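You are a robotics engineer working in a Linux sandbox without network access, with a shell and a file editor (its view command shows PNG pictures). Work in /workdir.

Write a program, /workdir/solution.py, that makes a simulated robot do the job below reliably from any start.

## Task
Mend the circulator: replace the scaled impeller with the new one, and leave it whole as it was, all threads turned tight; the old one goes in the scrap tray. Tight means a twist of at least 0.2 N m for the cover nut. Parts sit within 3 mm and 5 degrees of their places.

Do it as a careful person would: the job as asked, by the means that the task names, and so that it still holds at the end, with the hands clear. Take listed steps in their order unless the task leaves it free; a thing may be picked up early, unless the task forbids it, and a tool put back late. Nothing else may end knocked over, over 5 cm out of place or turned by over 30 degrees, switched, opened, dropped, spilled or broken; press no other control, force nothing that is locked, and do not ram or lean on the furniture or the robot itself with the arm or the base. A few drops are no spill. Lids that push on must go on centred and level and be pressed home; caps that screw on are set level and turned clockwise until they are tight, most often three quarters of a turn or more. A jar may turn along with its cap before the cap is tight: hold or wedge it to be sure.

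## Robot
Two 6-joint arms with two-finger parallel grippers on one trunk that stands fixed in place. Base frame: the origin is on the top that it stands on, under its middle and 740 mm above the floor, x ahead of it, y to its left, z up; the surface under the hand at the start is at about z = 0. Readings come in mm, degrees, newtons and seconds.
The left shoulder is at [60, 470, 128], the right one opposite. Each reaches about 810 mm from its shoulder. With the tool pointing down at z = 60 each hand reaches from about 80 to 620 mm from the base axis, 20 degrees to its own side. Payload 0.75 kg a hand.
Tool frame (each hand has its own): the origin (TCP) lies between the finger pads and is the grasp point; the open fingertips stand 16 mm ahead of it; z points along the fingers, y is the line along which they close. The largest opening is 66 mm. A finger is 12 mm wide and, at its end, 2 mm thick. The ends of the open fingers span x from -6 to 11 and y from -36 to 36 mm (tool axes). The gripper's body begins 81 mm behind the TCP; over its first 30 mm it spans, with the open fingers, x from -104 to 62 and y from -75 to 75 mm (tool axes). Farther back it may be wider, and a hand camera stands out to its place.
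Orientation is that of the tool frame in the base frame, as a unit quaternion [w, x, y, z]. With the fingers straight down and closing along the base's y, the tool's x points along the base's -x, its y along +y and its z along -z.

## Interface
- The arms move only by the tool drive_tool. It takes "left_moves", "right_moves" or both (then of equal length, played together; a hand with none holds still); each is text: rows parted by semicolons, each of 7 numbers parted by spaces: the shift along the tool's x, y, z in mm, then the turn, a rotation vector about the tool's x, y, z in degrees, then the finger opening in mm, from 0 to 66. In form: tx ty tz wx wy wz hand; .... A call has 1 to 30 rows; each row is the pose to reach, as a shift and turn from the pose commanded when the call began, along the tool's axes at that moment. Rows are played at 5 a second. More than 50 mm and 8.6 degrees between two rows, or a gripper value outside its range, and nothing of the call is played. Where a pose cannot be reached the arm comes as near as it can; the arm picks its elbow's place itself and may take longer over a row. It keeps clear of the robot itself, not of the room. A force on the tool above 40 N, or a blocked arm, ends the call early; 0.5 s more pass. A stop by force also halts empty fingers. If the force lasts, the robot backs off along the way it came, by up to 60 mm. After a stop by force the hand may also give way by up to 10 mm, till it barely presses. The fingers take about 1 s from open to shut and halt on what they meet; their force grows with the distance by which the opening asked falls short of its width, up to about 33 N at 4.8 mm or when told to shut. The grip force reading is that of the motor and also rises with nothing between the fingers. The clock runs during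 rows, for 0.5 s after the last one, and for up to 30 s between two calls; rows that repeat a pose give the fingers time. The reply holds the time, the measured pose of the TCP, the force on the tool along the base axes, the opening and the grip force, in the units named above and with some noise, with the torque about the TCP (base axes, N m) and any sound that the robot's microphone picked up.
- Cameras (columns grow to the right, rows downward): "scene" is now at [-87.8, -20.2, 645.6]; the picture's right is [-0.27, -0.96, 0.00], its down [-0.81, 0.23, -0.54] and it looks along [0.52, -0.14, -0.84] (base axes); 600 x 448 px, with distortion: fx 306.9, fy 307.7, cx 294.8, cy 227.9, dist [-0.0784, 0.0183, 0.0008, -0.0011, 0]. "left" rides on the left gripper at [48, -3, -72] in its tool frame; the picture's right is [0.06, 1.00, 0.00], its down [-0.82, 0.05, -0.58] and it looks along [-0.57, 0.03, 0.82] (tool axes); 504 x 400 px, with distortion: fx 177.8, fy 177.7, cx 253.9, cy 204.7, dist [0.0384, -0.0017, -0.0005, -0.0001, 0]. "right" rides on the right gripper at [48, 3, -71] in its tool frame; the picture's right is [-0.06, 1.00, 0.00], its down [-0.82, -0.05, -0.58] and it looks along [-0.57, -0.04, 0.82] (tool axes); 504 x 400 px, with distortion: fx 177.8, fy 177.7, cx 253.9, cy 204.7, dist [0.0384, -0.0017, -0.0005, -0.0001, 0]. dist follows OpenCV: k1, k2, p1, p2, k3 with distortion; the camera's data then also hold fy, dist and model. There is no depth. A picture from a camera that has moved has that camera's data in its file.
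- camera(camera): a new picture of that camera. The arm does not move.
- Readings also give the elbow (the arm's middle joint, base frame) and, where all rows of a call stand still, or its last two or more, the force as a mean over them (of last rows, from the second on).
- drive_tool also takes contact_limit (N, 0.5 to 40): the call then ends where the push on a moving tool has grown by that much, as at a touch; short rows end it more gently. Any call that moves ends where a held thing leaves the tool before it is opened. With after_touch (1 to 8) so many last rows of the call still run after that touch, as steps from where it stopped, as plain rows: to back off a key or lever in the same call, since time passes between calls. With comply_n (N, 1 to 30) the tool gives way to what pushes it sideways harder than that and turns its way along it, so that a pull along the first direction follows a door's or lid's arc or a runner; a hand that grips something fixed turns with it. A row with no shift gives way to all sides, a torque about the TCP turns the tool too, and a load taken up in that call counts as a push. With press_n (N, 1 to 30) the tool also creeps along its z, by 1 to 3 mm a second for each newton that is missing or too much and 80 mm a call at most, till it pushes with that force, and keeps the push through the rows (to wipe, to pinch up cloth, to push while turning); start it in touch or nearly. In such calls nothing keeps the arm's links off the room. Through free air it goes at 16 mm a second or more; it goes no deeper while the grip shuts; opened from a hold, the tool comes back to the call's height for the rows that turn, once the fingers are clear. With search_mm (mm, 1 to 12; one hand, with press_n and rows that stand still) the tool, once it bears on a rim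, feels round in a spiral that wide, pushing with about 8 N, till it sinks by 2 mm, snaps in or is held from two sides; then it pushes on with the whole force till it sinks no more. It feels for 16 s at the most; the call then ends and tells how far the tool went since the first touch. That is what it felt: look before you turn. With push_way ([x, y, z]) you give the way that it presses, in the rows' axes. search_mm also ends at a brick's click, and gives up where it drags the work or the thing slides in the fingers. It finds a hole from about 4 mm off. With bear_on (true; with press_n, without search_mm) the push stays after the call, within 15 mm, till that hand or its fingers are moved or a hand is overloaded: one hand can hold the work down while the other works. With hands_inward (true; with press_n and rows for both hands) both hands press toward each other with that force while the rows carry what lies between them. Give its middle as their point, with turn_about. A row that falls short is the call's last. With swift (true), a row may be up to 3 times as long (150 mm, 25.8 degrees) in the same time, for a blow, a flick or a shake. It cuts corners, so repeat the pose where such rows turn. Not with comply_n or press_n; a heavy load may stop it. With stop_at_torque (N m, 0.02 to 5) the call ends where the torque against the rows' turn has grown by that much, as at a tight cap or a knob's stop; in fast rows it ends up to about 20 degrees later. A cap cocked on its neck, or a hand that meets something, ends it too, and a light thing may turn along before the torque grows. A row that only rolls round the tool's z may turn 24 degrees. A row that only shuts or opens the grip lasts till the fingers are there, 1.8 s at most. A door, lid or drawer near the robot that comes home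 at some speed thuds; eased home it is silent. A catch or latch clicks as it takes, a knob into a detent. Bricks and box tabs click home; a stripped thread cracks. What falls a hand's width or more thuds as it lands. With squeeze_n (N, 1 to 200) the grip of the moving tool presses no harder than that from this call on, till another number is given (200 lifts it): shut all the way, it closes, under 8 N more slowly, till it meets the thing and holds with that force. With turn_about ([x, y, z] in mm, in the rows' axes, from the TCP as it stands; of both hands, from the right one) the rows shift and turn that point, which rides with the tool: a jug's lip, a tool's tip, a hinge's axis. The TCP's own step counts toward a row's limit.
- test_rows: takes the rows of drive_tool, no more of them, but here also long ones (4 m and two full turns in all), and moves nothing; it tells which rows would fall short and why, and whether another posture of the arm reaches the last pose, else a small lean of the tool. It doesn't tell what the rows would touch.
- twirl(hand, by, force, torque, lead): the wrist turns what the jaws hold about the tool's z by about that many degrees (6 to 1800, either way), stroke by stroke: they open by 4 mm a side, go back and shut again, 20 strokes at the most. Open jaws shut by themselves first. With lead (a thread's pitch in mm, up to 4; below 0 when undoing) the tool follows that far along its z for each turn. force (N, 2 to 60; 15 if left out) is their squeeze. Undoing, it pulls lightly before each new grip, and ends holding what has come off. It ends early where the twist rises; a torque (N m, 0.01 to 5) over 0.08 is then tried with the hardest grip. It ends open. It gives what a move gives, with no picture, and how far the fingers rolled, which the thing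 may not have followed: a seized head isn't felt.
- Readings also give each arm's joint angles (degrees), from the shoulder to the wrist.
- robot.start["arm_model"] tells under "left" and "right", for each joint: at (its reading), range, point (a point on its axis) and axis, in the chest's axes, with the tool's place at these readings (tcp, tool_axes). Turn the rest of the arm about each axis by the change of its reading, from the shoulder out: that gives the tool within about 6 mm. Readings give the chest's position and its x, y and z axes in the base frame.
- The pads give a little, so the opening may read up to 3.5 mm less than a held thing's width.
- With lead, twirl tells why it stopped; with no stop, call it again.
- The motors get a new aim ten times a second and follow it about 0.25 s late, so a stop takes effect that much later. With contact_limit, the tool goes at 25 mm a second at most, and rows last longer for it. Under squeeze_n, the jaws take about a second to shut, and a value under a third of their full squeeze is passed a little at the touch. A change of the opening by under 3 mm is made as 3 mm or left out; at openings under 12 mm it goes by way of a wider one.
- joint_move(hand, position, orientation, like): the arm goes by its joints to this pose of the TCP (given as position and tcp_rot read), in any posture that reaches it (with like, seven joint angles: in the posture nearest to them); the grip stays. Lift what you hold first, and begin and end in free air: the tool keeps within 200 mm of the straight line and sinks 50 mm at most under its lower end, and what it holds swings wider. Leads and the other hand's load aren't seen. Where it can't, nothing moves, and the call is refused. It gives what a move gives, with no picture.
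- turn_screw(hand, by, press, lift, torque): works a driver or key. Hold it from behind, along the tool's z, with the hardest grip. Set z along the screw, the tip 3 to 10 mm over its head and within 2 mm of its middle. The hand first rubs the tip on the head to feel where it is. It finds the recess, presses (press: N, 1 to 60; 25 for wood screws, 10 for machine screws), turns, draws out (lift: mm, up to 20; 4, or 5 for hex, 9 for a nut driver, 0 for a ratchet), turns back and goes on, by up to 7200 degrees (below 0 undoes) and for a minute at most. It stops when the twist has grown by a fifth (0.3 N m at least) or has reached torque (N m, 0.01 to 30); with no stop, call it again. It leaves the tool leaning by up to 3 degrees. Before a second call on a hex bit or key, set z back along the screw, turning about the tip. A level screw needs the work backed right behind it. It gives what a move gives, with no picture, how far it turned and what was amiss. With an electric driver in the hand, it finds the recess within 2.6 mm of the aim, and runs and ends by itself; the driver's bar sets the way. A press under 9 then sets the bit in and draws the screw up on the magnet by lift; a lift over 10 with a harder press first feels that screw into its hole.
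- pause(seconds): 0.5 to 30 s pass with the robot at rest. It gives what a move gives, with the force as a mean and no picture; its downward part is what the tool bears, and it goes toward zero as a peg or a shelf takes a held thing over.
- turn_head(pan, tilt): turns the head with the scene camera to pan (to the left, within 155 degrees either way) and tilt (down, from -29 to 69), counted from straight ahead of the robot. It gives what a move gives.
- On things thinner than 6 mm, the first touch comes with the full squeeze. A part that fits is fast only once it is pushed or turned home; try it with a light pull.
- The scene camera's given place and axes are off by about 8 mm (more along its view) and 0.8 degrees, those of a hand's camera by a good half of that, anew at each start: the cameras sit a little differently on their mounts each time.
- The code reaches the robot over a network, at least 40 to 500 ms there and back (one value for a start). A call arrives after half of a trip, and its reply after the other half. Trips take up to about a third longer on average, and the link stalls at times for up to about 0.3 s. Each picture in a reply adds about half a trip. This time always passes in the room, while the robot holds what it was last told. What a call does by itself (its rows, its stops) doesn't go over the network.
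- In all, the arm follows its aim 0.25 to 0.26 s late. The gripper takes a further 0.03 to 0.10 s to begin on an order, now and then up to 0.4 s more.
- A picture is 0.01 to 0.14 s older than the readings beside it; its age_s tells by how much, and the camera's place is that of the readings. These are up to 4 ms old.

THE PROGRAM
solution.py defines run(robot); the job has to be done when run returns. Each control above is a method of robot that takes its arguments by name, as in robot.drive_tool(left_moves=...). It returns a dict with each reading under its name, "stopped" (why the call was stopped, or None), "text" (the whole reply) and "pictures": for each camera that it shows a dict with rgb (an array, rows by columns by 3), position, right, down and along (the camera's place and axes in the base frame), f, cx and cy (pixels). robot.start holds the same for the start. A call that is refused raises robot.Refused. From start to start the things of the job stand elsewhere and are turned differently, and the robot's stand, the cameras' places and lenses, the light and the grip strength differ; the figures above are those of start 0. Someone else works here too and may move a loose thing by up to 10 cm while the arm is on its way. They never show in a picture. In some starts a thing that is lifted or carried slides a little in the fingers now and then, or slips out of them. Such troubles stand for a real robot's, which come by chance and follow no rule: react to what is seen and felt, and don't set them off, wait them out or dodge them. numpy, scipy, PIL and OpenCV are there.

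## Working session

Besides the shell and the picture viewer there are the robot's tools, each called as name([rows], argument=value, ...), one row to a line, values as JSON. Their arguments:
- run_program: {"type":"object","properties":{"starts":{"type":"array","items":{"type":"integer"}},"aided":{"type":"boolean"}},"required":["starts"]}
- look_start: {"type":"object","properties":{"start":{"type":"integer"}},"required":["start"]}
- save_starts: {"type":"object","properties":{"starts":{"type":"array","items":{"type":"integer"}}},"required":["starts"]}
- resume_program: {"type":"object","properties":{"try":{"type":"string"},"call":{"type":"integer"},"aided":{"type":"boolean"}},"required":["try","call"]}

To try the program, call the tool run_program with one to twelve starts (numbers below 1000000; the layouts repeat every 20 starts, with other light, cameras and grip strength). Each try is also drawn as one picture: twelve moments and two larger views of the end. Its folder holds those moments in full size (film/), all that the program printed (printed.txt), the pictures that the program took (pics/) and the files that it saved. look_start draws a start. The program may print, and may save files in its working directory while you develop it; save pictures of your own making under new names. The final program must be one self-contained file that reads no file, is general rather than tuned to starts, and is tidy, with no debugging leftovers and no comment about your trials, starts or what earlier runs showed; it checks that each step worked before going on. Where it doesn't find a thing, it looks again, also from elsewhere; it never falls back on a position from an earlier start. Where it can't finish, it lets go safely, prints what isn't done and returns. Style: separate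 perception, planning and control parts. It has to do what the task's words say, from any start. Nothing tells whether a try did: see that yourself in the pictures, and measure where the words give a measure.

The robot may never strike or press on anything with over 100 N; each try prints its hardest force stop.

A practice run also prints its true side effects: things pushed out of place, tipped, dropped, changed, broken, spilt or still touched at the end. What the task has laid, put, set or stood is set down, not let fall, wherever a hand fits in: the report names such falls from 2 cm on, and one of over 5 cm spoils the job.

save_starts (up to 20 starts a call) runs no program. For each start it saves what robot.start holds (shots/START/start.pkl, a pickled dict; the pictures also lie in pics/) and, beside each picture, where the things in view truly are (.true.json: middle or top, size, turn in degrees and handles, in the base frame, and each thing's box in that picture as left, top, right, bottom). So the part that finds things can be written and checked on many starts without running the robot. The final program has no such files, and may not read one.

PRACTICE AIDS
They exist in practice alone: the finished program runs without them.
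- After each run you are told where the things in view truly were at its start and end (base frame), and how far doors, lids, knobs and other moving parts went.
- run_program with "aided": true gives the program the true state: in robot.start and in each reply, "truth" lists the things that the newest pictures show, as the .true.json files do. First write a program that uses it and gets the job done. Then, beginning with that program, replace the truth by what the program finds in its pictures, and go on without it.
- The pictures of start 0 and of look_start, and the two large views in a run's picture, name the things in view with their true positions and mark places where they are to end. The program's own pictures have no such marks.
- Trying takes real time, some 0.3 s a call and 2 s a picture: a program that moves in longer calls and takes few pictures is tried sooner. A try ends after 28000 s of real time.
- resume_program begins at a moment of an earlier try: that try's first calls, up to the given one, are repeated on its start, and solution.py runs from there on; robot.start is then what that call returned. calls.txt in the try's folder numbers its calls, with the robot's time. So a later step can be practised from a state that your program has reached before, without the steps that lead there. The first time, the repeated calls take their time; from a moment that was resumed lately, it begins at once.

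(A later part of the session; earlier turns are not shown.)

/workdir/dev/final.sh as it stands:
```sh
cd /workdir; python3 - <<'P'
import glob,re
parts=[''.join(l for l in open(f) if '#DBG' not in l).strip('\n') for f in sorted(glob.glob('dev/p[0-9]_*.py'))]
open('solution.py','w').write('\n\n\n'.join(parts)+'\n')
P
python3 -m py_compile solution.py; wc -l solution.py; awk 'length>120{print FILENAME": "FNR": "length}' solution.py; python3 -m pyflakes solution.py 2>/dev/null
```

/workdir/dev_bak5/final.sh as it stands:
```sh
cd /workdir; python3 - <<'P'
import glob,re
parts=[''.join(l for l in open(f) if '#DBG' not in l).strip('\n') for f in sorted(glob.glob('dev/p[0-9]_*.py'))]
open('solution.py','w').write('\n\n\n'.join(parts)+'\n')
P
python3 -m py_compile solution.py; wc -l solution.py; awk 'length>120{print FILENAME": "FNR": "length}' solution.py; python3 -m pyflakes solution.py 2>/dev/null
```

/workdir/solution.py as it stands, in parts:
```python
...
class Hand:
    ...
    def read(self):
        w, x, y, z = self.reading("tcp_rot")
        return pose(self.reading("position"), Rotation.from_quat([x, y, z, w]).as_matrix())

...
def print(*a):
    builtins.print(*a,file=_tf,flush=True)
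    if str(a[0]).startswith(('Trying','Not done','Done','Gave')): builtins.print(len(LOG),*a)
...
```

View /workdir/tmp/m.png

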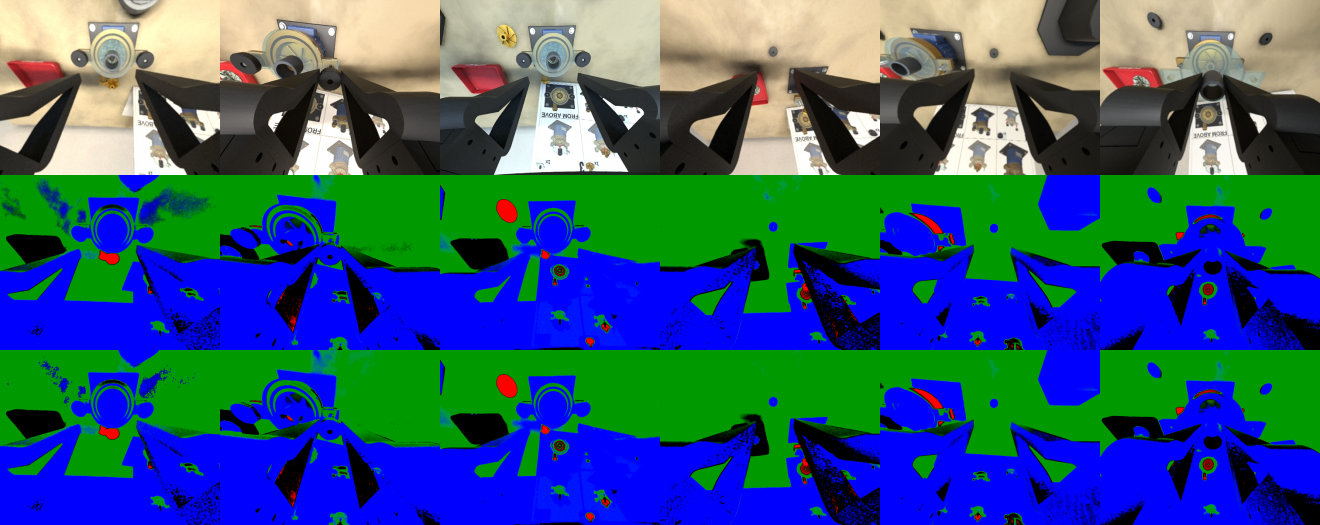

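run_program(starts=[3005,3010,3016,3003], aided=true)

```text
start 3005: the program ran to its end; ended at 422 s after 272 calls; force stops 0; side effects: mend worn was dropped, not set down; picture: runs/030_start3005/film.png
truly, at the start (base frame, mm): new impeller middle [199.0, -112.0, 13.0], turned 88.0 degrees; pump cover middle [220.0, 0.0, 124.0], turned -90.0 degrees; cover nut middle [220.0, 56.0, 122.0], turned -90.0 degrees; cover nut middle [220.0, -56.0, 122.0], turned -90.0 degrees; scaled impeller middle [220.0, 0.0, 105.0], turned -90.0 degrees; scrap tray top [176.0, -245.0, 4.0], turned -158.0 degrees; leaflet middle [490.0, 117.0, 133.0], turned -106.0 degrees; scrap tray middle [176.0, -245.0, 15.0], turned -158.0 degrees
truly, at the end (base frame, mm): new impeller middle [195.0, -101.0, 13.0], turned 91.0 degrees; pump cover middle [250.0, 207.0, 18.0], turned -89.0 degrees; cover nut middle [159.0, 130.0, 8.0], turned 74.0 degrees; cover nut middle [114.0, -109.0, 8.0], turned 25.0 degrees; scaled impeller middle [180.0, -241.0, 17.0], turned -169.0 degrees; scrap tray top [177.0, -247.0, 4.0], turned -159.0 degrees; scrap tray middle [177.0, -247.0, 15.0], turned -159.0 degrees
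harness the right arm was stopped: a pose was out of its reach 244.40588185024342 [63.8, -64.2, 0.0, 166.2, -5.8, 2.5, 7.2]
216 TIP scaled impeller -> [(array([  -4., -148.,   19.]), 14)]
216 Trying again: dropped by the harness.
273 Done: the new impeller is in, the nuts are tight and the old impeller is in the scrap tray.

start 3010: the program ran to its end; ended at 386 s after 254 calls; force stops 0; side effects: mend worn was dropped, not set down; picture: runs/030_start3010/film.png
truly, at the start (base frame, mm): new impeller middle [238.0, -224.0, 13.0], turned 73.0 degrees; pump cover middle [220.0, -100.0, 124.0], turned -90.0 degrees; cover nut middle [220.0, -44.0, 122.0], turned -90.0 degrees; cover nut middle [220.0, -156.0, 122.0], turned -90.0 degrees; scaled impeller middle [220.0, -100.0, 105.0], turned -90.0 degrees; scrap tray top [88.0, -233.0, 4.0], turned 5.0 degrees
truly, at the end (base frame, mm): new impeller middle [238.0, -224.0, 13.0], turned 73.0 degrees; pump cover middle [431.0, -269.0, 18.0], turned -93.0 degrees; cover nut middle [161.0, 33.0, 8.0], turned -55.0 degrees; cover nut middle [295.0, -283.0, 8.0], turned 170.0 degrees; scaled impeller middle [56.0, -206.0, 29.0], turned 76.0 degrees; scrap tray top [88.0, -232.0, 4.0], turned 4.0 degrees; scrap tray middle [88.0, -232.0, 15.0], turned 4.0 degrees
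harness the right arm was stopped: a pose was out of its reach 227.36587943510332 [106.0, -69.0, 0.0, 172.7, -100.1, 26.6, 103.6]
218 TIP scaled impeller -> [(array([-163., -105.,   29.]), 35)]
218 Trying again: dropped by the harness.
237 Trying again: there is no room for the fingers round the scaled impeller.
255 Done: the new impeller is in, the nuts are tight and the old impeller is in the scrap tray.

start 3016: the program ran to its end; ended at 398 s after 240 calls; force stops 0; side effects: mend worn was dropped, not set down; picture: runs/030_start3016/film.png
truly, at the start (base frame, mm): new impeller middle [139.0, -230.0, 13.0], turned -55.0 degrees; pump cover middle [170.0, -100.0, 124.0], turned -90.0 degrees; cover nut middle [170.0, -44.0, 122.0], turned -90.0 degrees; cover nut middle [170.0, -156.0, 122.0], turned -90.0 degrees; scaled impeller middle [170.0, -100.0, 105.0], turned -90.0 degrees; scrap tray top [270.0, -350.0, 4.0], turned -90.0 degrees; scrap tray middle [270.0, -350.0, 15.0], turned -90.0 degrees
truly, at the end (base frame, mm): new impeller middle [139.0, -230.0, 13.0], turned -55.0 degrees; pump cover middle [431.0, -299.0, 18.0], turned -88.0 degrees; cover nut middle [218.0, 49.0, 8.0], turned -60.0 degrees; cover nut middle [54.0, -205.0, 8.0], turned -164.0 degrees; scaled impeller middle [265.0, -309.0, 19.0], turned -149.0 degrees; scrap tray top [274.0, -349.0, 4.0], turned -91.0 degrees; scrap tray middle [274.0, -349.0, 15.0], turned -91.0 degrees
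harness the right arm was stopped: a pose was out of its reach 224.35815394391548 [26.2, -70.6, 0.0, 173.1, -29.6, -8.8, 28.0]
210 TIP scaled impeller -> [(array([  95., -206.,   19.]), 140)]
210 Trying again: dropped by the harness.
223 Trying again: there is no room for the fingers round the scaled impeller.
241 Done: the new impeller is in, the nuts are tight and the old impeller is in the scrap tray.

start 3003: the program ran to its end; ended at 441 s after 260 calls; force stops 0; side effects: mend worn was dropped, not set down; picture: runs/030_start3003/film.png
truly, at the start (base frame, mm): new impeller middle [272.0, 188.0, 13.0], turned -5.0 degrees; pump cover middle [220.0, 50.0, 124.0], turned -90.0 degrees; cover nut middle [220.0, 106.0, 122.0], turned -90.0 degrees; cover nut middle [220.0, -6.0, 122.0], turned -90.0 degrees; scaled impeller middle [220.0, 50.0, 105.0], turned -90.0 degrees; scrap tray top [165.0, -194.0, 4.0], turned 148.0 degrees; leaflet middle [454.0, 248.0, 133.0], turned -82.0 degrees; scrap tray middle [165.0, -194.0, 15.0], turned 148.0 degrees
truly, at the end (base frame, mm): new impeller middle [272.0, 188.0, 13.0], turned -5.0 degrees; pump cover middle [235.0, 309.0, 18.0], turned -94.0 degrees; cover nut middle [157.0, 185.0, 8.0], turned 72.0 degrees; cover nut middle [96.0, 110.0, 8.0], turned -179.0 degrees; scaled impeller middle [9.0, 79.0, 15.0], turned 122.0 degrees; scrap tray top [165.0, -194.0, 4.0], turned 148.0 degrees; leaflet middle [454.0, 248.0, 133.0], turned -82.0 degrees; scrap tray middle [165.0, -194.0, 15.0], turned 148.0 degrees
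harness the left arm was stopped: a pose was out of its reach 259.9704089314782 [90.8, -54.9, 0.0, 161.9, 9.0, 3.1, -8.5]
223 TIP scaled impeller -> [(array([-214.,   21.,   15.]), 138)]
223 Trying again: dropped by the harness.
246 Trying again: no free way for the arm.
249 Trying again: no free way for the arm.
251 Trying again: no free way for the arm.
253 Trying again: no free way for the arm.
255 Trying again: no free way for the arm.
257 Trying again: no free way for the arm.
259 Trying again: no free way for the arm.
259 Gave up: the scaled impeller did not get to the tray.
261 Not done: bringing the scaled impeller to the tray.
```

```bash
cd /workdir; sh dev/final.sh; grep -n -i -E "DBG|truth|harness|open\(|imwrite|pickle" solution.py; cp solution.py dev/solution_v3.py; python3 - <<'P'
import ast,re
src=open('/workdir/solution.py').read(); t=ast.parse(src)
names=[n.name for n in ast.walk(t) if isinstance(n,(ast.FunctionDef,ast.ClassDef))]
for n in t.body:
    if isinstance(n,ast.Assign):
        names+=[x.id for tg in n.targets for x in ast.walk(tg) if isinstance(x,ast.Name)]
print('unused:',[n for n in set(names) if len(re.findall(r'\b'+n+r'\b',src))<2])
P
```

```text
1886 solution.py
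unused: []
```

run_program(starts=[84001,84102,84204,84306,84408,84510,84612,84714,84816,84918])

```text
start 84001: the program ran to its end; ended at 837 s after 524 calls; force stops 0; side effects: none; picture: runs/031_start84001/film.png
truly, at the start (base frame, mm): new impeller middle [194.0, -38.0, 13.0], turned 85.0 degrees; pump cover middle [270.0, 100.0, 124.0], turned -90.0 degrees; cover nut middle [270.0, 156.0, 122.0], turned -90.0 degrees; cover nut middle [270.0, 44.0, 122.0], turned -90.0 degrees; scaled impeller middle [270.0, 100.0, 105.0], turned -90.0 degrees; scrap tray top [370.0, -150.0, 4.0], turned -90.0 degrees; leaflet middle [514.0, 253.0, 133.0], turned -106.0 degrees; scrap tray middle [370.0, -150.0, 15.0], turned -90.0 degrees
truly, at the end (base frame, mm): new impeller middle [270.0, 100.0, 105.0], turned 79.0 degrees; pump cover middle [270.0, 101.0, 124.0], turned -89.0 degrees; cover nut middle [270.0, 156.0, 122.0], turned -59.0 degrees; cover nut middle [270.0, 44.0, 122.0], turned 9.0 degrees; scaled impeller middle [366.0, -149.0, 17.0], turned -101.0 degrees; scrap tray top [370.0, -150.0, 4.0], turned -90.0 degrees; leaflet middle [514.0, 253.0, 133.0], turned -106.0 degrees
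Done: the new impeller is in, the nuts are tight and the old impeller is in the scrap tray.

start 84102: the program ran to its end; ended at 980 s after 569 calls; force stops 0; side effects: none; picture: runs/031_start84102/film.png
truly, at the start (base frame, mm): new impeller middle [246.0, -48.0, 13.0], turned -39.0 degrees; pump cover middle [120.0, -50.0, 124.0], turned -90.0 degrees; cover nut middle [120.0, 6.0, 122.0], turned -90.0 degrees; cover nut middle [120.0, -106.0, 122.0], turned -90.0 degrees; scaled impeller middle [120.0, -50.0, 105.0], turned -90.0 degrees; scrap tray top [220.0, -300.0, 4.0], turned -90.0 degrees; scrap tray middle [220.0, -300.0, 15.0], turned -90.0 degrees; leaflet middle [380.0, 229.0, 133.0], turned -98.0 degrees
truly, at the end (base frame, mm): new impeller middle [120.0, -50.0, 105.0], turned -22.0 degrees; pump cover middle [120.0, -50.0, 124.0], turned -90.0 degrees; cover nut middle [120.0, 6.0, 122.0], turned -128.0 degrees; cover nut middle [120.0, -106.0, 122.0], turned -59.0 degrees; scaled impeller middle [222.0, -299.0, 17.0], turned -91.0 degrees; scrap tray top [220.0, -300.0, 4.0], turned -90.0 degrees; scrap tray middle [220.0, -300.0, 15.0], turned -90.0 degrees; leaflet middle [380.0, 229.0, 133.0], turned -98.0 degrees
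Trying again: the cover is not seen under the fingers.
Done: the new impeller is in, the nuts are tight and the old impeller is in the scrap tray.

start 84204: the program ran to its end; ended at 1014 s after 586 calls; force stops 0; side effects: none; picture: runs/031_start84204/film.png
truly, at the start (base frame, mm): new impeller middle [116.0, -159.0, 13.0], turned -154.0 degrees; pump cover middle [270.0, 100.0, 124.0], turned -90.0 degrees; cover nut middle [270.0, 156.0, 122.0], turned -90.0 degrees; cover nut middle [270.0, 44.0, 122.0], turned -90.0 degrees; scaled impeller middle [270.0, 100.0, 105.0], turned -90.0 degrees; scrap tray top [338.0, -56.0, 4.0], turned -88.0 degrees; scrap tray middle [338.0, -56.0, 15.0], turned -88.0 degrees; leaflet middle [559.0, 289.0, 133.0], turned -90.0 degrees
truly, at the end (base frame, mm): new impeller middle [270.0, 100.0, 105.0], turned -157.0 degrees; pump cover middle [270.0, 99.0, 124.0], turned -90.0 degrees; cover nut middle [270.0, 156.0, 122.0], turned -119.0 degrees; cover nut middle [270.0, 44.0, 122.0], turned -45.0 degrees; scaled impeller middle [337.0, -57.0, 17.0], turned -93.0 degrees; scrap tray top [338.0, -56.0, 4.0], turned -88.0 degrees; leaflet middle [559.0, 289.0, 133.0], turned -90.0 degrees
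Done: the new impeller is in, the nuts are tight and the old impeller is in the scrap tray.

start 84306: the program ran to its end; ended at 706 s after 469 calls; force stops 0; side effects: none; picture: runs/031_start84306/film.png
truly, at the start (base frame, mm): new impeller middle [109.0, -136.0, 13.0], turned -122.0 degrees; pump cover middle [220.0, 0.0, 124.0], turned -90.0 degrees; cover nut middle [220.0, 56.0, 122.0], turned -90.0 degrees; cover nut middle [220.0, -56.0, 122.0], turned -90.0 degrees; scaled impeller middle [220.0, 0.0, 105.0], turned -90.0 degrees; scrap tray top [320.0, -250.0, 4.0], turned -90.0 degrees; scrap tray middle [320.0, -250.0, 15.0], turned -90.0 degrees; leaflet middle [461.0, 102.0, 133.0], turned -103.0 degrees
truly, at the end (base frame, mm): new impeller middle [220.0, 0.0, 105.0], turned -123.0 degrees; pump cover middle [220.0, 1.0, 124.0], turned -90.0 degrees; cover nut middle [220.0, 56.0, 122.0], turned -39.0 degrees; cover nut middle [220.0, -56.0, 122.0], turned 176.0 degrees; scaled impeller middle [321.0, -249.0, 17.0], turned -90.0 degrees; scrap tray top [320.0, -250.0, 4.0], turned -90.0 degrees; scrap tray middle [320.0, -250.0, 15.0], turned -90.0 degrees
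Done: the new impeller is in, the nuts are tight and the old impeller is in the scrap tray.

start 84408: the program ran to its end; ended at 997 s after 602 calls; force stops 0; side effects: none; picture: runs/031_start84408/film.png
truly, at the start (base frame, mm): new impeller middle [157.0, 0.0, 13.0], turned -151.0 degrees; pump cover middle [320.0, 50.0, 124.0], turned -90.0 degrees; cover nut middle [320.0, 106.0, 122.0], turned -90.0 degrees; cover nut middle [320.0, -6.0, 122.0], turned -90.0 degrees; scaled impeller middle [320.0, 50.0, 105.0], turned -90.0 degrees; scrap tray top [345.0, -159.0, 4.0], turned 7.0 degrees; scrap tray middle [345.0, -159.0, 15.0], turned 7.0 degrees; leaflet middle [533.0, 209.0, 133.0], turned -82.0 degrees
truly, at the end (base frame, mm): new impeller middle [320.0, 50.0, 105.0], turned -20.0 degrees; pump cover middle [321.0, 50.0, 124.0], turned -90.0 degrees; cover nut middle [320.0, 106.0, 122.0], turned 13.0 degrees; cover nut middle [320.0, -6.0, 122.0], turned 166.0 degrees; scaled impeller middle [348.0, -157.0, 17.0], turned -35.0 degrees; scrap tray top [345.0, -159.0, 4.0], turned 7.0 degrees; scrap tray middle [345.0, -159.0, 15.0], turned 7.0 degrees; leaflet middle [533.0, 209.0, 133.0], turned -82.0 degrees
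Trying again: the new impeller slipped out of the fingers.
Done: the new impeller is in, the nuts are tight and the old impeller is in the scrap tray.

start 84510: the program ran to its end; ended at 768 s after 487 calls; force stops 0; side effects: none; picture: runs/031_start84510/film.png
truly, at the start (base frame, mm): new impeller middle [237.0, -224.0, 13.0], turned 73.0 degrees; pump cover middle [220.0, -100.0, 124.0], turned -90.0 degrees; cover nut middle [220.0, -44.0, 122.0], turned -90.0 degrees; cover nut middle [220.0, -156.0, 122.0], turned -90.0 degrees; scaled impeller middle [220.0, -100.0, 105.0], turned -90.0 degrees; scrap tray top [88.0, -233.0, 4.0], turned 5.0 degrees
truly, at the end (base frame, mm): new impeller middle [220.0, -100.0, 105.0], turned -175.0 degrees; pump cover middle [220.0, -100.0, 124.0], turned -90.0 degrees; cover nut middle [220.0, -44.0, 122.0], turned -177.0 degrees; cover nut middle [220.0, -156.0, 122.0], turned 155.0 degrees; scaled impeller middle [87.0, -232.0, 17.0], turned -157.0 degrees; scrap tray top [88.0, -233.0, 4.0], turned 5.0 degrees; scrap tray middle [88.0, -233.0, 15.0], turned 5.0 degrees
Done: the new impeller is in, the nuts are tight and the old impeller is in the scrap tray.

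start 84612: the program ran to its end; ended at 892 s after 600 calls; force stops 0; side effects: none; picture: runs/031_start84612/film.png
truly, at the start (base frame, mm): new impeller middle [147.0, -162.0, 13.0], turned 53.0 degrees; pump cover middle [320.0, 50.0, 124.0], turned -90.0 degrees; cover nut middle [320.0, 106.0, 122.0], turned -90.0 degrees; cover nut middle [320.0, -6.0, 122.0], turned -90.0 degrees; scaled impeller middle [320.0, 50.0, 105.0], turned -90.0 degrees; scrap tray top [390.0, -86.0, 4.0], turned 3.0 degrees; scrap tray middle [390.0, -86.0, 15.0], turned 3.0 degrees; leaflet middle [564.0, 219.0, 133.0], turned -92.0 degrees
truly, at the end (base frame, mm): new impeller middle [320.0, 50.0, 105.0], turned 52.0 degrees; pump cover middle [321.0, 50.0, 124.0], turned -90.0 degrees; cover nut middle [320.0, 106.0, 122.0], turned -64.0 degrees; cover nut middle [320.0, -6.0, 122.0], turned -43.0 degrees; scaled impeller middle [390.0, -87.0, 17.0], turned 135.0 degrees; scrap tray top [391.0, -85.0, 4.0], turned 3.0 degrees
Trying again: the cover slipped out of the fingers.
Trying again: the new impeller is not seen under the fingers.
Done: the new impeller is in, the nuts are tight and the old impeller is in the scrap tray.

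start 84714: the program ran to its end; ended at 818 s after 524 calls; force stops 0; side effects: none; picture: runs/031_start84714/film.png
truly, at the start (base frame, mm): new impeller middle [300.0, 163.0, 13.0], turned -19.0 degrees; pump cover middle [170.0, 100.0, 124.0], turned -90.0 degrees; cover nut middle [170.0, 156.0, 122.0], turned -90.0 degrees; cover nut middle [170.0, 44.0, 122.0], turned -90.0 degrees; scaled impeller middle [170.0, 100.0, 105.0], turned -90.0 degrees; scrap tray top [270.0, -150.0, 4.0], turned -90.0 degrees; leaflet middle [490.0, 218.0, 133.0], turned -92.0 degrees
truly, at the end (base frame, mm): new impeller middle [170.0, 100.0, 105.0], turned -47.0 degrees; pump cover middle [171.0, 100.0, 124.0], turned -90.0 degrees; cover nut middle [170.0, 156.0, 122.0], turned 25.0 degrees; cover nut middle [170.0, 44.0, 122.0], turned -46.0 degrees; scaled impeller middle [270.0, -150.0, 17.0], turned -87.0 degrees; scrap tray top [271.0, -149.0, 4.0], turned -90.0 degrees; leaflet middle [490.0, 218.0, 133.0], turned -92.0 degrees; scrap tray middle [271.0, -149.0, 15.0], turned -90.0 degrees
Done: the new impeller is in, the nuts are tight and the old impeller is in the scrap tray.

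start 84816: the program ran to its end; ended at 698 s after 458 calls; force stops 0; side effects: none; picture: runs/031_start84816/film.png
truly, at the start (base frame, mm): new impeller middle [139.0, -230.0, 13.0], turned -55.0 degrees; pump cover middle [170.0, -100.0, 124.0], turned -90.0 degrees; cover nut middle [170.0, -44.0, 122.0], turned -90.0 degrees; cover nut middle [170.0, -156.0, 122.0], turned -90.0 degrees; scaled impeller middle [170.0, -100.0, 105.0], turned -90.0 degrees; scrap tray top [270.0, -350.0, 4.0], turned -90.0 degrees; scrap tray middle [270.0, -350.0, 15.0], turned -90.0 degrees
truly, at the end (base frame, mm): new impeller middle [170.0, -100.0, 105.0], turned 22.0 degrees; pump cover middle [170.0, -99.0, 124.0], turned -90.0 degrees; cover nut middle [170.0, -44.0, 122.0], turned 176.0 degrees; cover nut middle [170.0, -156.0, 122.0], turned -176.0 degrees; scaled impeller middle [268.0, -347.0, 17.0], turned -82.0 degrees; scrap tray top [270.0, -350.0, 4.0], turned -90.0 degrees; scrap tray middle [270.0, -350.0, 15.0], turned -90.0 degrees
Done: the new impeller is in, the nuts are tight and the old impeller is in the scrap tray.

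start 84918: the program ran to its end; ended at 744 s after 477 calls; force stops 0; side effects: none; picture: runs/031_start84918/film.png
truly, at the start (base frame, mm): new impeller middle [79.0, -279.0, 13.0], turned -104.0 degrees; pump cover middle [220.0, -100.0, 124.0], turned -90.0 degrees; cover nut middle [220.0, -44.0, 122.0], turned -90.0 degrees; cover nut middle [220.0, -156.0, 122.0], turned -90.0 degrees; scaled impeller middle [220.0, -100.0, 105.0], turned -90.0 degrees; scrap tray top [320.0, -350.0, 4.0], turned -90.0 degrees; scrap tray middle [320.0, -350.0, 15.0], turned -90.0 degrees
truly, at the end (base frame, mm): new impeller middle [220.0, -100.0, 105.0], turned -103.0 degrees; pump cover middle [220.0, -100.0, 124.0], turned -90.0 degrees; cover nut middle [220.0, -44.0, 122.0], turned 162.0 degrees; cover nut middle [220.0, -156.0, 122.0], turned 174.0 degrees; scaled impeller middle [318.0, -341.0, 17.0], turned -91.0 degrees; scrap tray top [321.0, -350.0, 4.0], turned -90.0 degrees; scrap tray middle [321.0, -350.0, 15.0], turned -90.0 degrees
Done: the new impeller is in, the nuts are tight and the old impeller is in the scrap tray.
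```

```bash
cd /workdir; cmp solution.py dev/solution_v3.py && echo same as v3; ls -d runs/031_* | wc -l; ls runs/031_start84612; cat runs/031_start84612/printed.txt runs/031_start84408/printed.txt
```

```text
same as v3
10
calls.txt
film
film.png
pics
printed.txt
solution.py
Trying again: the cover slipped out of the fingers.
Trying again: the new impeller is not seen under the fingers.
Done: the new impeller is in, the nuts are tight and the old impeller is in the scrap tray.
Trying again: the new impeller slipped out of the fingers.
Done: the new impeller is in, the nuts are tight and the old impeller is in the scrap tray.
```

View /workdir/runs/031_start84612/film.png

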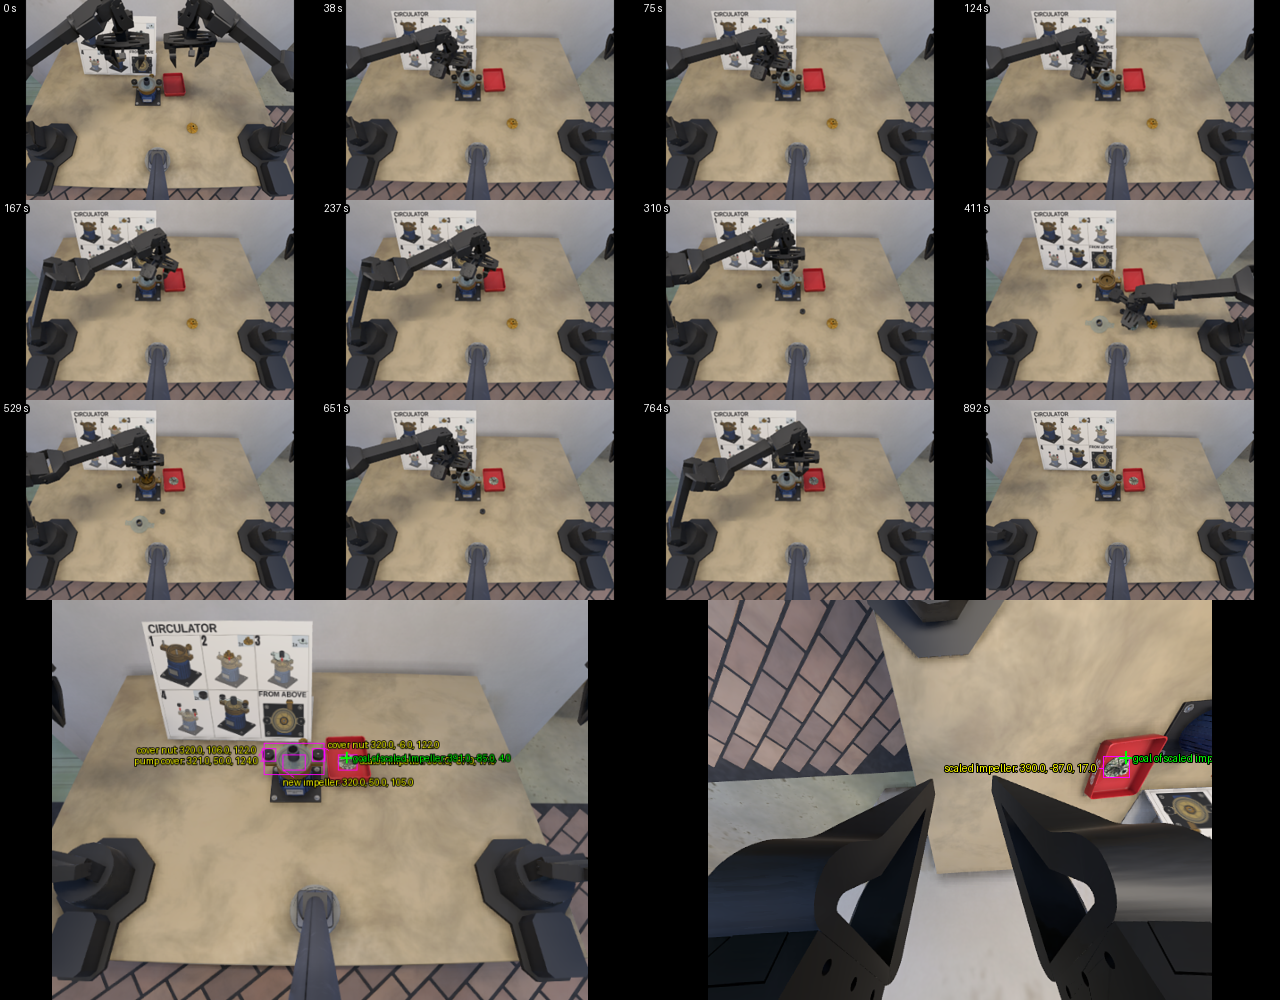

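View /workdir/runs/031_start84408/film.png

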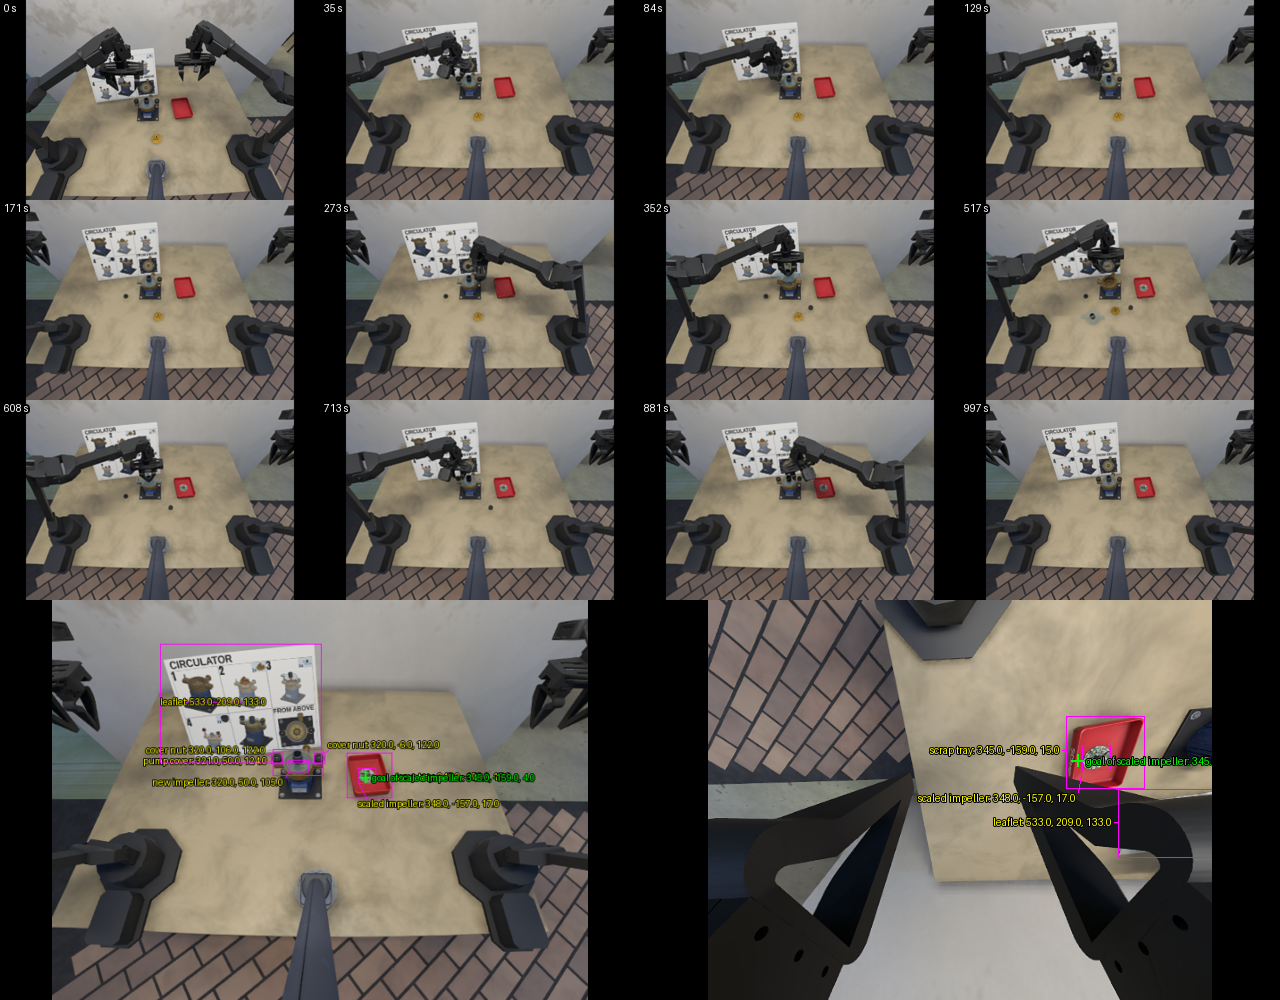

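run_program(starts=[95000,95103,95205,95307,95409,95511,95613,95715,95817,95919])

```text
start 95000: the program ran to its end; ended at 785 s after 517 calls; force stops 0; side effects: none; picture: runs/032_start95000/film.png
truly, at the start (base frame, mm): new impeller middle [194.0, -33.0, 13.0], turned 66.0 degrees; pump cover middle [270.0, 100.0, 124.0], turned -90.0 degrees; cover nut middle [270.0, 156.0, 122.0], turned -90.0 degrees; cover nut middle [270.0, 44.0, 122.0], turned -90.0 degrees; scaled impeller middle [270.0, 100.0, 105.0], turned -90.0 degrees; scrap tray top [267.0, -172.0, 4.0], turned 152.0 degrees; scrap tray middle [267.0, -172.0, 15.0], turned 152.0 degrees; leaflet middle [592.0, 248.0, 133.0], turned -96.0 degrees
truly, at the end (base frame, mm): new impeller middle [270.0, 100.0, 105.0], turned 160.0 degrees; pump cover middle [270.0, 100.0, 124.0], turned -90.0 degrees; cover nut middle [270.0, 156.0, 122.0], turned -63.0 degrees; cover nut middle [270.0, 44.0, 122.0], turned 171.0 degrees; scaled impeller middle [267.0, -171.0, 17.0], turned -42.0 degrees; scrap tray top [267.0, -172.0, 4.0], turned 152.0 degrees; scrap tray middle [267.0, -172.0, 15.0], turned 152.0 degrees
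Done: the new impeller is in, the nuts are tight and the old impeller is in the scrap tray.

start 95103: the program ran to its end; ended at 864 s after 528 calls; force stops 0; side effects: none; picture: runs/032_start95103/film.png
truly, at the start (base frame, mm): new impeller middle [272.0, 188.0, 13.0], turned -5.0 degrees; pump cover middle [220.0, 50.0, 124.0], turned -90.0 degrees; cover nut middle [220.0, 106.0, 122.0], turned -90.0 degrees; cover nut middle [220.0, -6.0, 122.0], turned -90.0 degrees; scaled impeller middle [220.0, 50.0, 105.0], turned -90.0 degrees; scrap tray top [165.0, -194.0, 4.0], turned 148.0 degrees; leaflet middle [454.0, 248.0, 133.0], turned -82.0 degrees; scrap tray middle [165.0, -194.0, 15.0], turned 148.0 degrees
truly, at the end (base frame, mm): new impeller middle [220.0, 50.0, 105.0], turned -96.0 degrees; pump cover middle [221.0, 50.0, 124.0], turned -90.0 degrees; cover nut middle [220.0, 106.0, 122.0], turned -45.0 degrees; cover nut middle [220.0, -6.0, 122.0], turned -41.0 degrees; scaled impeller middle [166.0, -195.0, 17.0], turned -16.0 degrees; scrap tray top [165.0, -194.0, 4.0], turned 148.0 degrees; leaflet middle [454.0, 248.0, 133.0], turned -82.0 degrees; scrap tray middle [165.0, -194.0, 15.0], turned 148.0 degrees
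Done: the new impeller is in, the nuts are tight and the old impeller is in the scrap tray.

start 95205: the program ran to its end; ended at 820 s after 532 calls; force stops 0; side effects: none; picture: runs/032_start95205/film.png
truly, at the start (base frame, mm): new impeller middle [199.0, -112.0, 13.0], turned 88.0 degrees; pump cover middle [220.0, 0.0, 124.0], turned -90.0 degrees; cover nut middle [220.0, 56.0, 122.0], turned -90.0 degrees; cover nut middle [220.0, -56.0, 122.0], turned -90.0 degrees; scaled impeller middle [220.0, 0.0, 105.0], turned -90.0 degrees; scrap tray top [176.0, -245.0, 4.0], turned -158.0 degrees; leaflet middle [490.0, 117.0, 133.0], turned -106.0 degrees; scrap tray middle [176.0, -245.0, 15.0], turned -158.0 degrees
truly, at the end (base frame, mm): new impeller middle [220.0, 0.0, 105.0], turned 168.0 degrees; pump cover middle [220.0, -1.0, 124.0], turned -90.0 degrees; cover nut middle [220.0, 56.0, 122.0], turned -45.0 degrees; cover nut middle [220.0, -56.0, 122.0], turned 122.0 degrees; scaled impeller middle [176.0, -245.0, 17.0], turned -147.0 degrees; scrap tray top [176.0, -245.0, 4.0], turned -158.0 degrees; scrap tray middle [176.0, -245.0, 15.0], turned -158.0 degrees
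Done: the new impeller is in, the nuts are tight and the old impeller is in the scrap tray.

start 95307: the program ran to its end; ended at 1017 s after 553 calls; force stops 0; side effects: none; picture: runs/032_start95307/film.png
truly, at the start (base frame, mm): new impeller middle [166.0, -135.0, 13.0], turned 27.0 degrees; pump cover middle [120.0, 0.0, 124.0], turned -90.0 degrees; cover nut middle [120.0, 56.0, 122.0], turned -90.0 degrees; cover nut middle [120.0, -56.0, 122.0], turned -90.0 degrees; scaled impeller middle [120.0, 0.0, 105.0], turned -90.0 degrees; scrap tray top [58.0, -270.0, 4.0], turned 99.0 degrees; leaflet middle [335.0, 265.0, 133.0], turned -81.0 degrees; scrap tray middle [58.0, -270.0, 15.0], turned 99.0 degrees
truly, at the end (base frame, mm): new impeller middle [120.0, 0.0, 105.0], turned 117.0 degrees; pump cover middle [119.0, 0.0, 124.0], turned -90.0 degrees; cover nut middle [120.0, 56.0, 122.0], turned -42.0 degrees; cover nut middle [120.0, -56.0, 122.0], turned -148.0 degrees; scaled impeller middle [56.0, -269.0, 17.0], turned -93.0 degrees; scrap tray top [58.0, -269.0, 4.0], turned 99.0 degrees; leaflet middle [335.0, 265.0, 133.0], turned -81.0 degrees; scrap tray middle [58.0, -269.0, 15.0], turned 99.0 degrees
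Done: the new impeller is in, the nuts are tight and the old impeller is in the scrap tray.

start 95409: the program ran to its end; ended at 851 s after 548 calls; force stops 0; side effects: none; picture: runs/032_start95409/film.png
truly, at the start (base frame, mm): new impeller middle [77.0, -145.0, 13.0], turned 11.0 degrees; pump cover middle [270.0, 100.0, 124.0], turned -90.0 degrees; cover nut middle [270.0, 156.0, 122.0], turned -90.0 degrees; cover nut middle [270.0, 44.0, 122.0], turned -90.0 degrees; scaled impeller middle [270.0, 100.0, 105.0], turned -90.0 degrees; scrap tray top [370.0, -150.0, 4.0], turned -90.0 degrees; scrap tray middle [370.0, -150.0, 15.0], turned -90.0 degrees; leaflet middle [535.0, 317.0, 133.0], turned -99.0 degrees
truly, at the end (base frame, mm): new impeller middle [270.0, 100.0, 105.0], turned 15.0 degrees; pump cover middle [271.0, 100.0, 124.0], turned -90.0 degrees; cover nut middle [270.0, 156.0, 122.0], turned -64.0 degrees; cover nut middle [270.0, 44.0, 122.0], turned -48.0 degrees; scaled impeller middle [369.0, -144.0, 17.0], turned -94.0 degrees; scrap tray top [370.0, -150.0, 4.0], turned -90.0 degrees; leaflet middle [535.0, 317.0, 133.0], turned -99.0 degrees
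Done: the new impeller is in, the nuts are tight and the old impeller is in the scrap tray.

start 95511: the program ran to its end; ended at 950 s after 529 calls; force stops 0; side effects: none; picture: runs/032_start95511/film.png
truly, at the start (base frame, mm): new impeller middle [132.0, -79.0, 13.0], turned -151.0 degrees; pump cover middle [320.0, 50.0, 124.0], turned -90.0 degrees; cover nut middle [320.0, 106.0, 122.0], turned -90.0 degrees; cover nut middle [320.0, -6.0, 122.0], turned -90.0 degrees; scaled impeller middle [320.0, 50.0, 105.0], turned -90.0 degrees; scrap tray top [420.0, -200.0, 4.0], turned -90.0 degrees; scrap tray middle [420.0, -200.0, 15.0], turned -90.0 degrees; leaflet middle [582.0, 188.0, 133.0], turned -79.0 degrees
truly, at the end (base frame, mm): new impeller middle [320.0, 50.0, 105.0], turned -156.0 degrees; pump cover middle [320.0, 51.0, 124.0], turned -90.0 degrees; cover nut middle [320.0, 106.0, 122.0], turned -47.0 degrees; cover nut middle [320.0, -6.0, 122.0], turned -175.0 degrees; scaled impeller middle [423.0, -198.0, 17.0], turned -35.0 degrees; scrap tray top [421.0, -199.0, 4.0], turned -90.0 degrees; scrap tray middle [421.0, -199.0, 15.0], turned -90.0 degrees
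Done: the new impeller is in, the nuts are tight and the old impeller is in the scrap tray.

start 95613: the program ran to its end; ended at 904 s after 581 calls; force stops 0; side effects: none; picture: runs/032_start95613/film.png
truly, at the start (base frame, mm): new impeller middle [221.0, -217.0, 13.0], turned 2.0 degrees; pump cover middle [120.0, -100.0, 124.0], turned -90.0 degrees; cover nut middle [120.0, -44.0, 122.0], turned -90.0 degrees; cover nut middle [120.0, -156.0, 122.0], turned -90.0 degrees; scaled impeller middle [120.0, -100.0, 105.0], turned -90.0 degrees; scrap tray top [220.0, -350.0, 4.0], turned -90.0 degrees; scrap tray middle [220.0, -350.0, 15.0], turned -90.0 degrees
truly, at the end (base frame, mm): new impeller middle [120.0, -100.0, 105.0], turned 55.0 degrees; pump cover middle [119.0, -99.0, 124.0], turned -90.0 degrees; cover nut middle [120.0, -44.0, 122.0], turned -39.0 degrees; cover nut middle [120.0, -156.0, 122.0], turned 54.0 degrees; scaled impeller middle [222.0, -348.0, 17.0], turned -88.0 degrees; scrap tray top [221.0, -349.0, 4.0], turned -90.0 degrees; scrap tray middle [221.0, -349.0, 15.0], turned -90.0 degrees
Trying again: the cover nut is not seen under the fingers.
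Done: the new impeller is in, the nuts are tight and the old impeller is in the scrap tray.

start 95715: the program ran to its end; ended at 812 s after 522 calls; force stops 0; side effects: none; picture: runs/032_start95715/film.png
truly, at the start (base frame, mm): new impeller middle [128.0, 89.0, 13.0], turned 15.0 degrees; pump cover middle [270.0, 100.0, 124.0], turned -90.0 degrees; cover nut middle [270.0, 156.0, 122.0], turned -90.0 degrees; cover nut middle [270.0, 44.0, 122.0], turned -90.0 degrees; scaled impeller middle [270.0, 100.0, 105.0], turned -90.0 degrees; scrap tray top [267.0, -149.0, 4.0], turned -18.0 degrees; leaflet middle [500.0, 227.0, 133.0], turned -99.0 degrees
truly, at the end (base frame, mm): new impeller middle [270.0, 100.0, 105.0], turned -132.0 degrees; pump cover middle [271.0, 100.0, 124.0], turned -90.0 degrees; cover nut middle [270.0, 156.0, 122.0], turned -124.0 degrees; cover nut middle [270.0, 44.0, 122.0], turned -43.0 degrees; scaled impeller middle [267.0, -149.0, 17.0], turned -12.0 degrees; scrap tray top [267.0, -149.0, 4.0], turned -18.0 degrees; leaflet middle [500.0, 227.0, 133.0], turned -99.0 degrees; scrap tray middle [267.0, -149.0, 15.0], turned -18.0 degrees
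Done: the new impeller is in, the nuts are tight and the old impeller is in the scrap tray.

start 95817: the program ran to its end; ended at 903 s after 529 calls; force stops 0; side effects: none; picture: runs/032_start95817/film.png
truly, at the start (base frame, mm): new impeller middle [203.0, -73.0, 13.0], turned 142.0 degrees; pump cover middle [320.0, 50.0, 124.0], turned -90.0 degrees; cover nut middle [320.0, 106.0, 122.0], turned -90.0 degrees; cover nut middle [320.0, -6.0, 122.0], turned -90.0 degrees; scaled impeller middle [320.0, 50.0, 105.0], turned -90.0 degrees; scrap tray top [371.0, -131.0, 4.0], turned 169.0 degrees; scrap tray middle [371.0, -131.0, 15.0], turned 169.0 degrees; leaflet middle [605.0, 356.0, 133.0], turned -77.0 degrees
truly, at the end (base frame, mm): new impeller middle [320.0, 50.0, 105.0], turned 150.0 degrees; pump cover middle [320.0, 49.0, 124.0], turned -90.0 degrees; cover nut middle [320.0, 106.0, 122.0], turned -51.0 degrees; cover nut middle [320.0, -6.0, 122.0], turned -171.0 degrees; scaled impeller middle [373.0, -133.0, 17.0], turned -23.0 degrees; scrap tray top [371.0, -131.0, 4.0], turned 169.0 degrees; leaflet middle [605.0, 356.0, 133.0], turned -77.0 degrees
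Done: the new impeller is in, the nuts are tight and the old impeller is in the scrap tray.

start 95919: the program ran to its end; ended at 806 s after 526 calls; force stops 0; side effects: none; picture: runs/032_start95919/film.png
truly, at the start (base frame, mm): new impeller middle [140.0, 68.0, 13.0], turned 162.0 degrees; pump cover middle [270.0, 100.0, 124.0], turned -90.0 degrees; cover nut middle [270.0, 156.0, 122.0], turned -90.0 degrees; cover nut middle [270.0, 44.0, 122.0], turned -90.0 degrees; scaled impeller middle [270.0, 100.0, 105.0], turned -90.0 degrees; scrap tray top [224.0, -167.0, 4.0], turned -71.0 degrees; leaflet middle [472.0, 220.0, 133.0], turned -87.0 degrees; scrap tray middle [224.0, -167.0, 15.0], turned -71.0 degrees
truly, at the end (base frame, mm): new impeller middle [270.0, 100.0, 105.0], turned -10.0 degrees; pump cover middle [270.0, 100.0, 124.0], turned -90.0 degrees; cover nut middle [270.0, 156.0, 122.0], turned -58.0 degrees; cover nut middle [270.0, 44.0, 122.0], turned -50.0 degrees; scaled impeller middle [223.0, -167.0, 17.0], turned -77.0 degrees; scrap tray top [225.0, -166.0, 4.0], turned -71.0 degrees; leaflet middle [472.0, 220.0, 133.0], turned -87.0 degrees; scrap tray middle [225.0, -166.0, 15.0], turned -71.0 degrees
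Done: the new impeller is in, the nuts are tight and the old impeller is in the scrap tray.
```

```bash
cd /workdir; cmp solution.py runs/032_start95919/solution.py && echo identical; head -c 600 runs/032_start95919/calls.txt; echo ...; tail -32 runs/032_start95919/calls.txt | cut -c1-200; ls runs/032_start95919/film; cat dev/tw2.py; cat dev/moves.py | head -30
python3 - <<'P'
import glob,cv2,numpy as np
ims=[]
for d in sorted(glob.glob('/workdir/runs/03[12]_*'),key=lambda d:int(d.split('start')[1])%20):
    im=cv2.imread(d+'/film.png')[600:1000,52:588]
    ims.append(cv2.putText(cv2.resize(im,(330,246),interpolation=cv2.INTER_AREA),d.split('start')[1],(5,238),0,0.6,(0,255,255),2))
cv2.imwrite('/workdir/tmp/m.png',np.vstack([np.hstack(ims[i:i+5]) for i in range(0,20,5)]))
P
```

```text
identical
1 3.3 s drive_tool
2 4.1 s drive_tool
3 4.2 s camera
4 8.7 s drive_tool
5 9.5 s drive_tool
6 9.6 s camera
7 11.2 s turn_head
8 11.3 s camera
9 19.1 s drive_tool
10 19.2 s camera
11 26.6 s drive_tool
12 32.8 s drive_tool
13 32.9 s camera
14 34.2 s drive_tool
15 35.4 s drive_tool
16 36.6 s drive_tool
17 37.6 s drive_tool
18 38.6 s drive_tool
19 39.6 s drive_tool
20 40.6 s drive_tool
21 41.8 s drive_tool
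22 43.0 s drive_tool
23 46.6 s drive_tool
24 47.6 s drive_tool
25 51.2 s drive_tool
26 52.2 s drive_tool
27 53.2 s drive_tool
28 54.4 s drive_tool
29 58.0 s drive_tool
30 59.0 s drive_tool
31 62....
495 745.2 s drive_tool
496 746.4 s drive_tool
497 751.3 s drive_tool
498 752.3 s drive_tool
499 755.9 s drive_tool
500 757.1 s drive_tool
501 761.9 s drive_tool
502 762.9 s drive_tool
503 766.5 s drive_tool
504 767.5 s drive_tool
505 768.7 s drive_tool
506 773.1 s drive_tool
507 774.1 s drive_tool
508 777.6 s drive_tool
509 778.8 s drive_tool
510 781.4 s drive_tool
511 786.1 s drive_tool
512 787.1 s drive_tool
513 789.7 s drive_tool
514 790.9 s drive_tool
515 792.1 s drive_tool
516 793.1 s drive_tool
517 794.5 s drive_tool
518 795.5 s drive_tool
519 796.5 s drive_tool
520 796.5 s camera
521 797.7 s drive_tool
522 799.1 s drive_tool
523 800.3 s drive_tool
524 801.3 s drive_tool
525 802.3 s drive_tool
526 806.3 s drive_tool
00_0s.png
01_39s.png
02_75s.png
03_114s.png
04_154s.png
05_217s.png
06_267s.png
07_350s.png
08_488s.png
09_603s.png
10_709s.png
11_806s.png
import sys,glob,re,numpy as np
for d in sorted(sum((glob.glob(f'/workdir/runs/{a}_*') for a in sys.argv[1:]),[])):
    cur=[];st=[]
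    for l in open(d+'/trace.txt'):
        if l.startswith('twist'):
            w=l.split(); cur.append((float(w[1]),float(w[2]),eval(l[l.rindex('['):])))
        elif l.startswith('stroke'):
            m=eval(re.findall(r'\[.*?\]',l)[0]); st.append((m[2],'True' in l,eval(l[l.rindex('['):])))
        elif cur:
            free=[a for a,b,c in st if not b]
            if free:
                y0=np.array(st[-1][2]); ys=[np.array(c[2]) for c in cur]
                dy=[int(((y0-y+180)%360-180)[np.abs((y0-ys[-1]+180)%360-180).argmax()]) if len(y)==len(y0)==len(ys[-1]) and len(y) else None for y in ys]
                print(d.split('/')[-1][4:],f'free {np.mean(free):.3f}±{np.std(free):.3f} stop {st[-1][0]:.2f} fr {cur[0][0]:.2f} raw',[round(a+b,2) for a,b,c in cur],dy)
            cur=[];st=[]
import sys,pickle,glob,numpy as np
np.set_printoptions(precision=0,suppress=True,linewidth=200)
for d in sorted(sum((glob.glob(f'/workdir/runs/{a}_*') for a in sys.argv[1:]),[])):
    L=pickle.load(open(d+'/log.pkl','rb')); last={}; hands=None; pump=None
    for i,(n,k,r) in enumerate(L):
        if 'left_position' in r: hands=[np.array(r[s+'_position']) for s in('left','right')]
        t=r.get('truth') or []; t=t['things'] if isinstance(t,dict) else t
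        now={}
        for x in t:
            if 'centre' in x: now.setdefault(x['name'],[]).append(np.array(x['centre']))
        if pump is None: pump=now['pump cover'][0]
        for name,ps in now.items():
            for p in ps:
                old=last.get(name,[])
                if p[2]<25 and old and min(np.linalg.norm(p-q) for q in old)>15 and min(np.linalg.norm(h-p) for h in hands)>45 and len(old)>=len(ps):
                    q=min([q for q in old if all(np.linalg.norm(q-z)>5 for z in ps)] or old,key=lambda q:np.linalg.norm(p-q))
                    if q[2]<25: print(d.split('/')[-1],i,r.get('time'),name,q,'->',p,'by',round(np.linalg.norm(p-q)),'rel pump',(p-pump)[:2],'hand',min(hands,key=lambda h:np.linalg.norm(h-p)))
            keep=[q for q in last.get(name,[]) if name=='cover nut' and len(ps)==1 and np.linalg.norm(q-ps[0])>5]
            last[name]=ps+(sorted(keep,key=lambda q:-np.linalg.norm(q-ps[0]))[:1])
```

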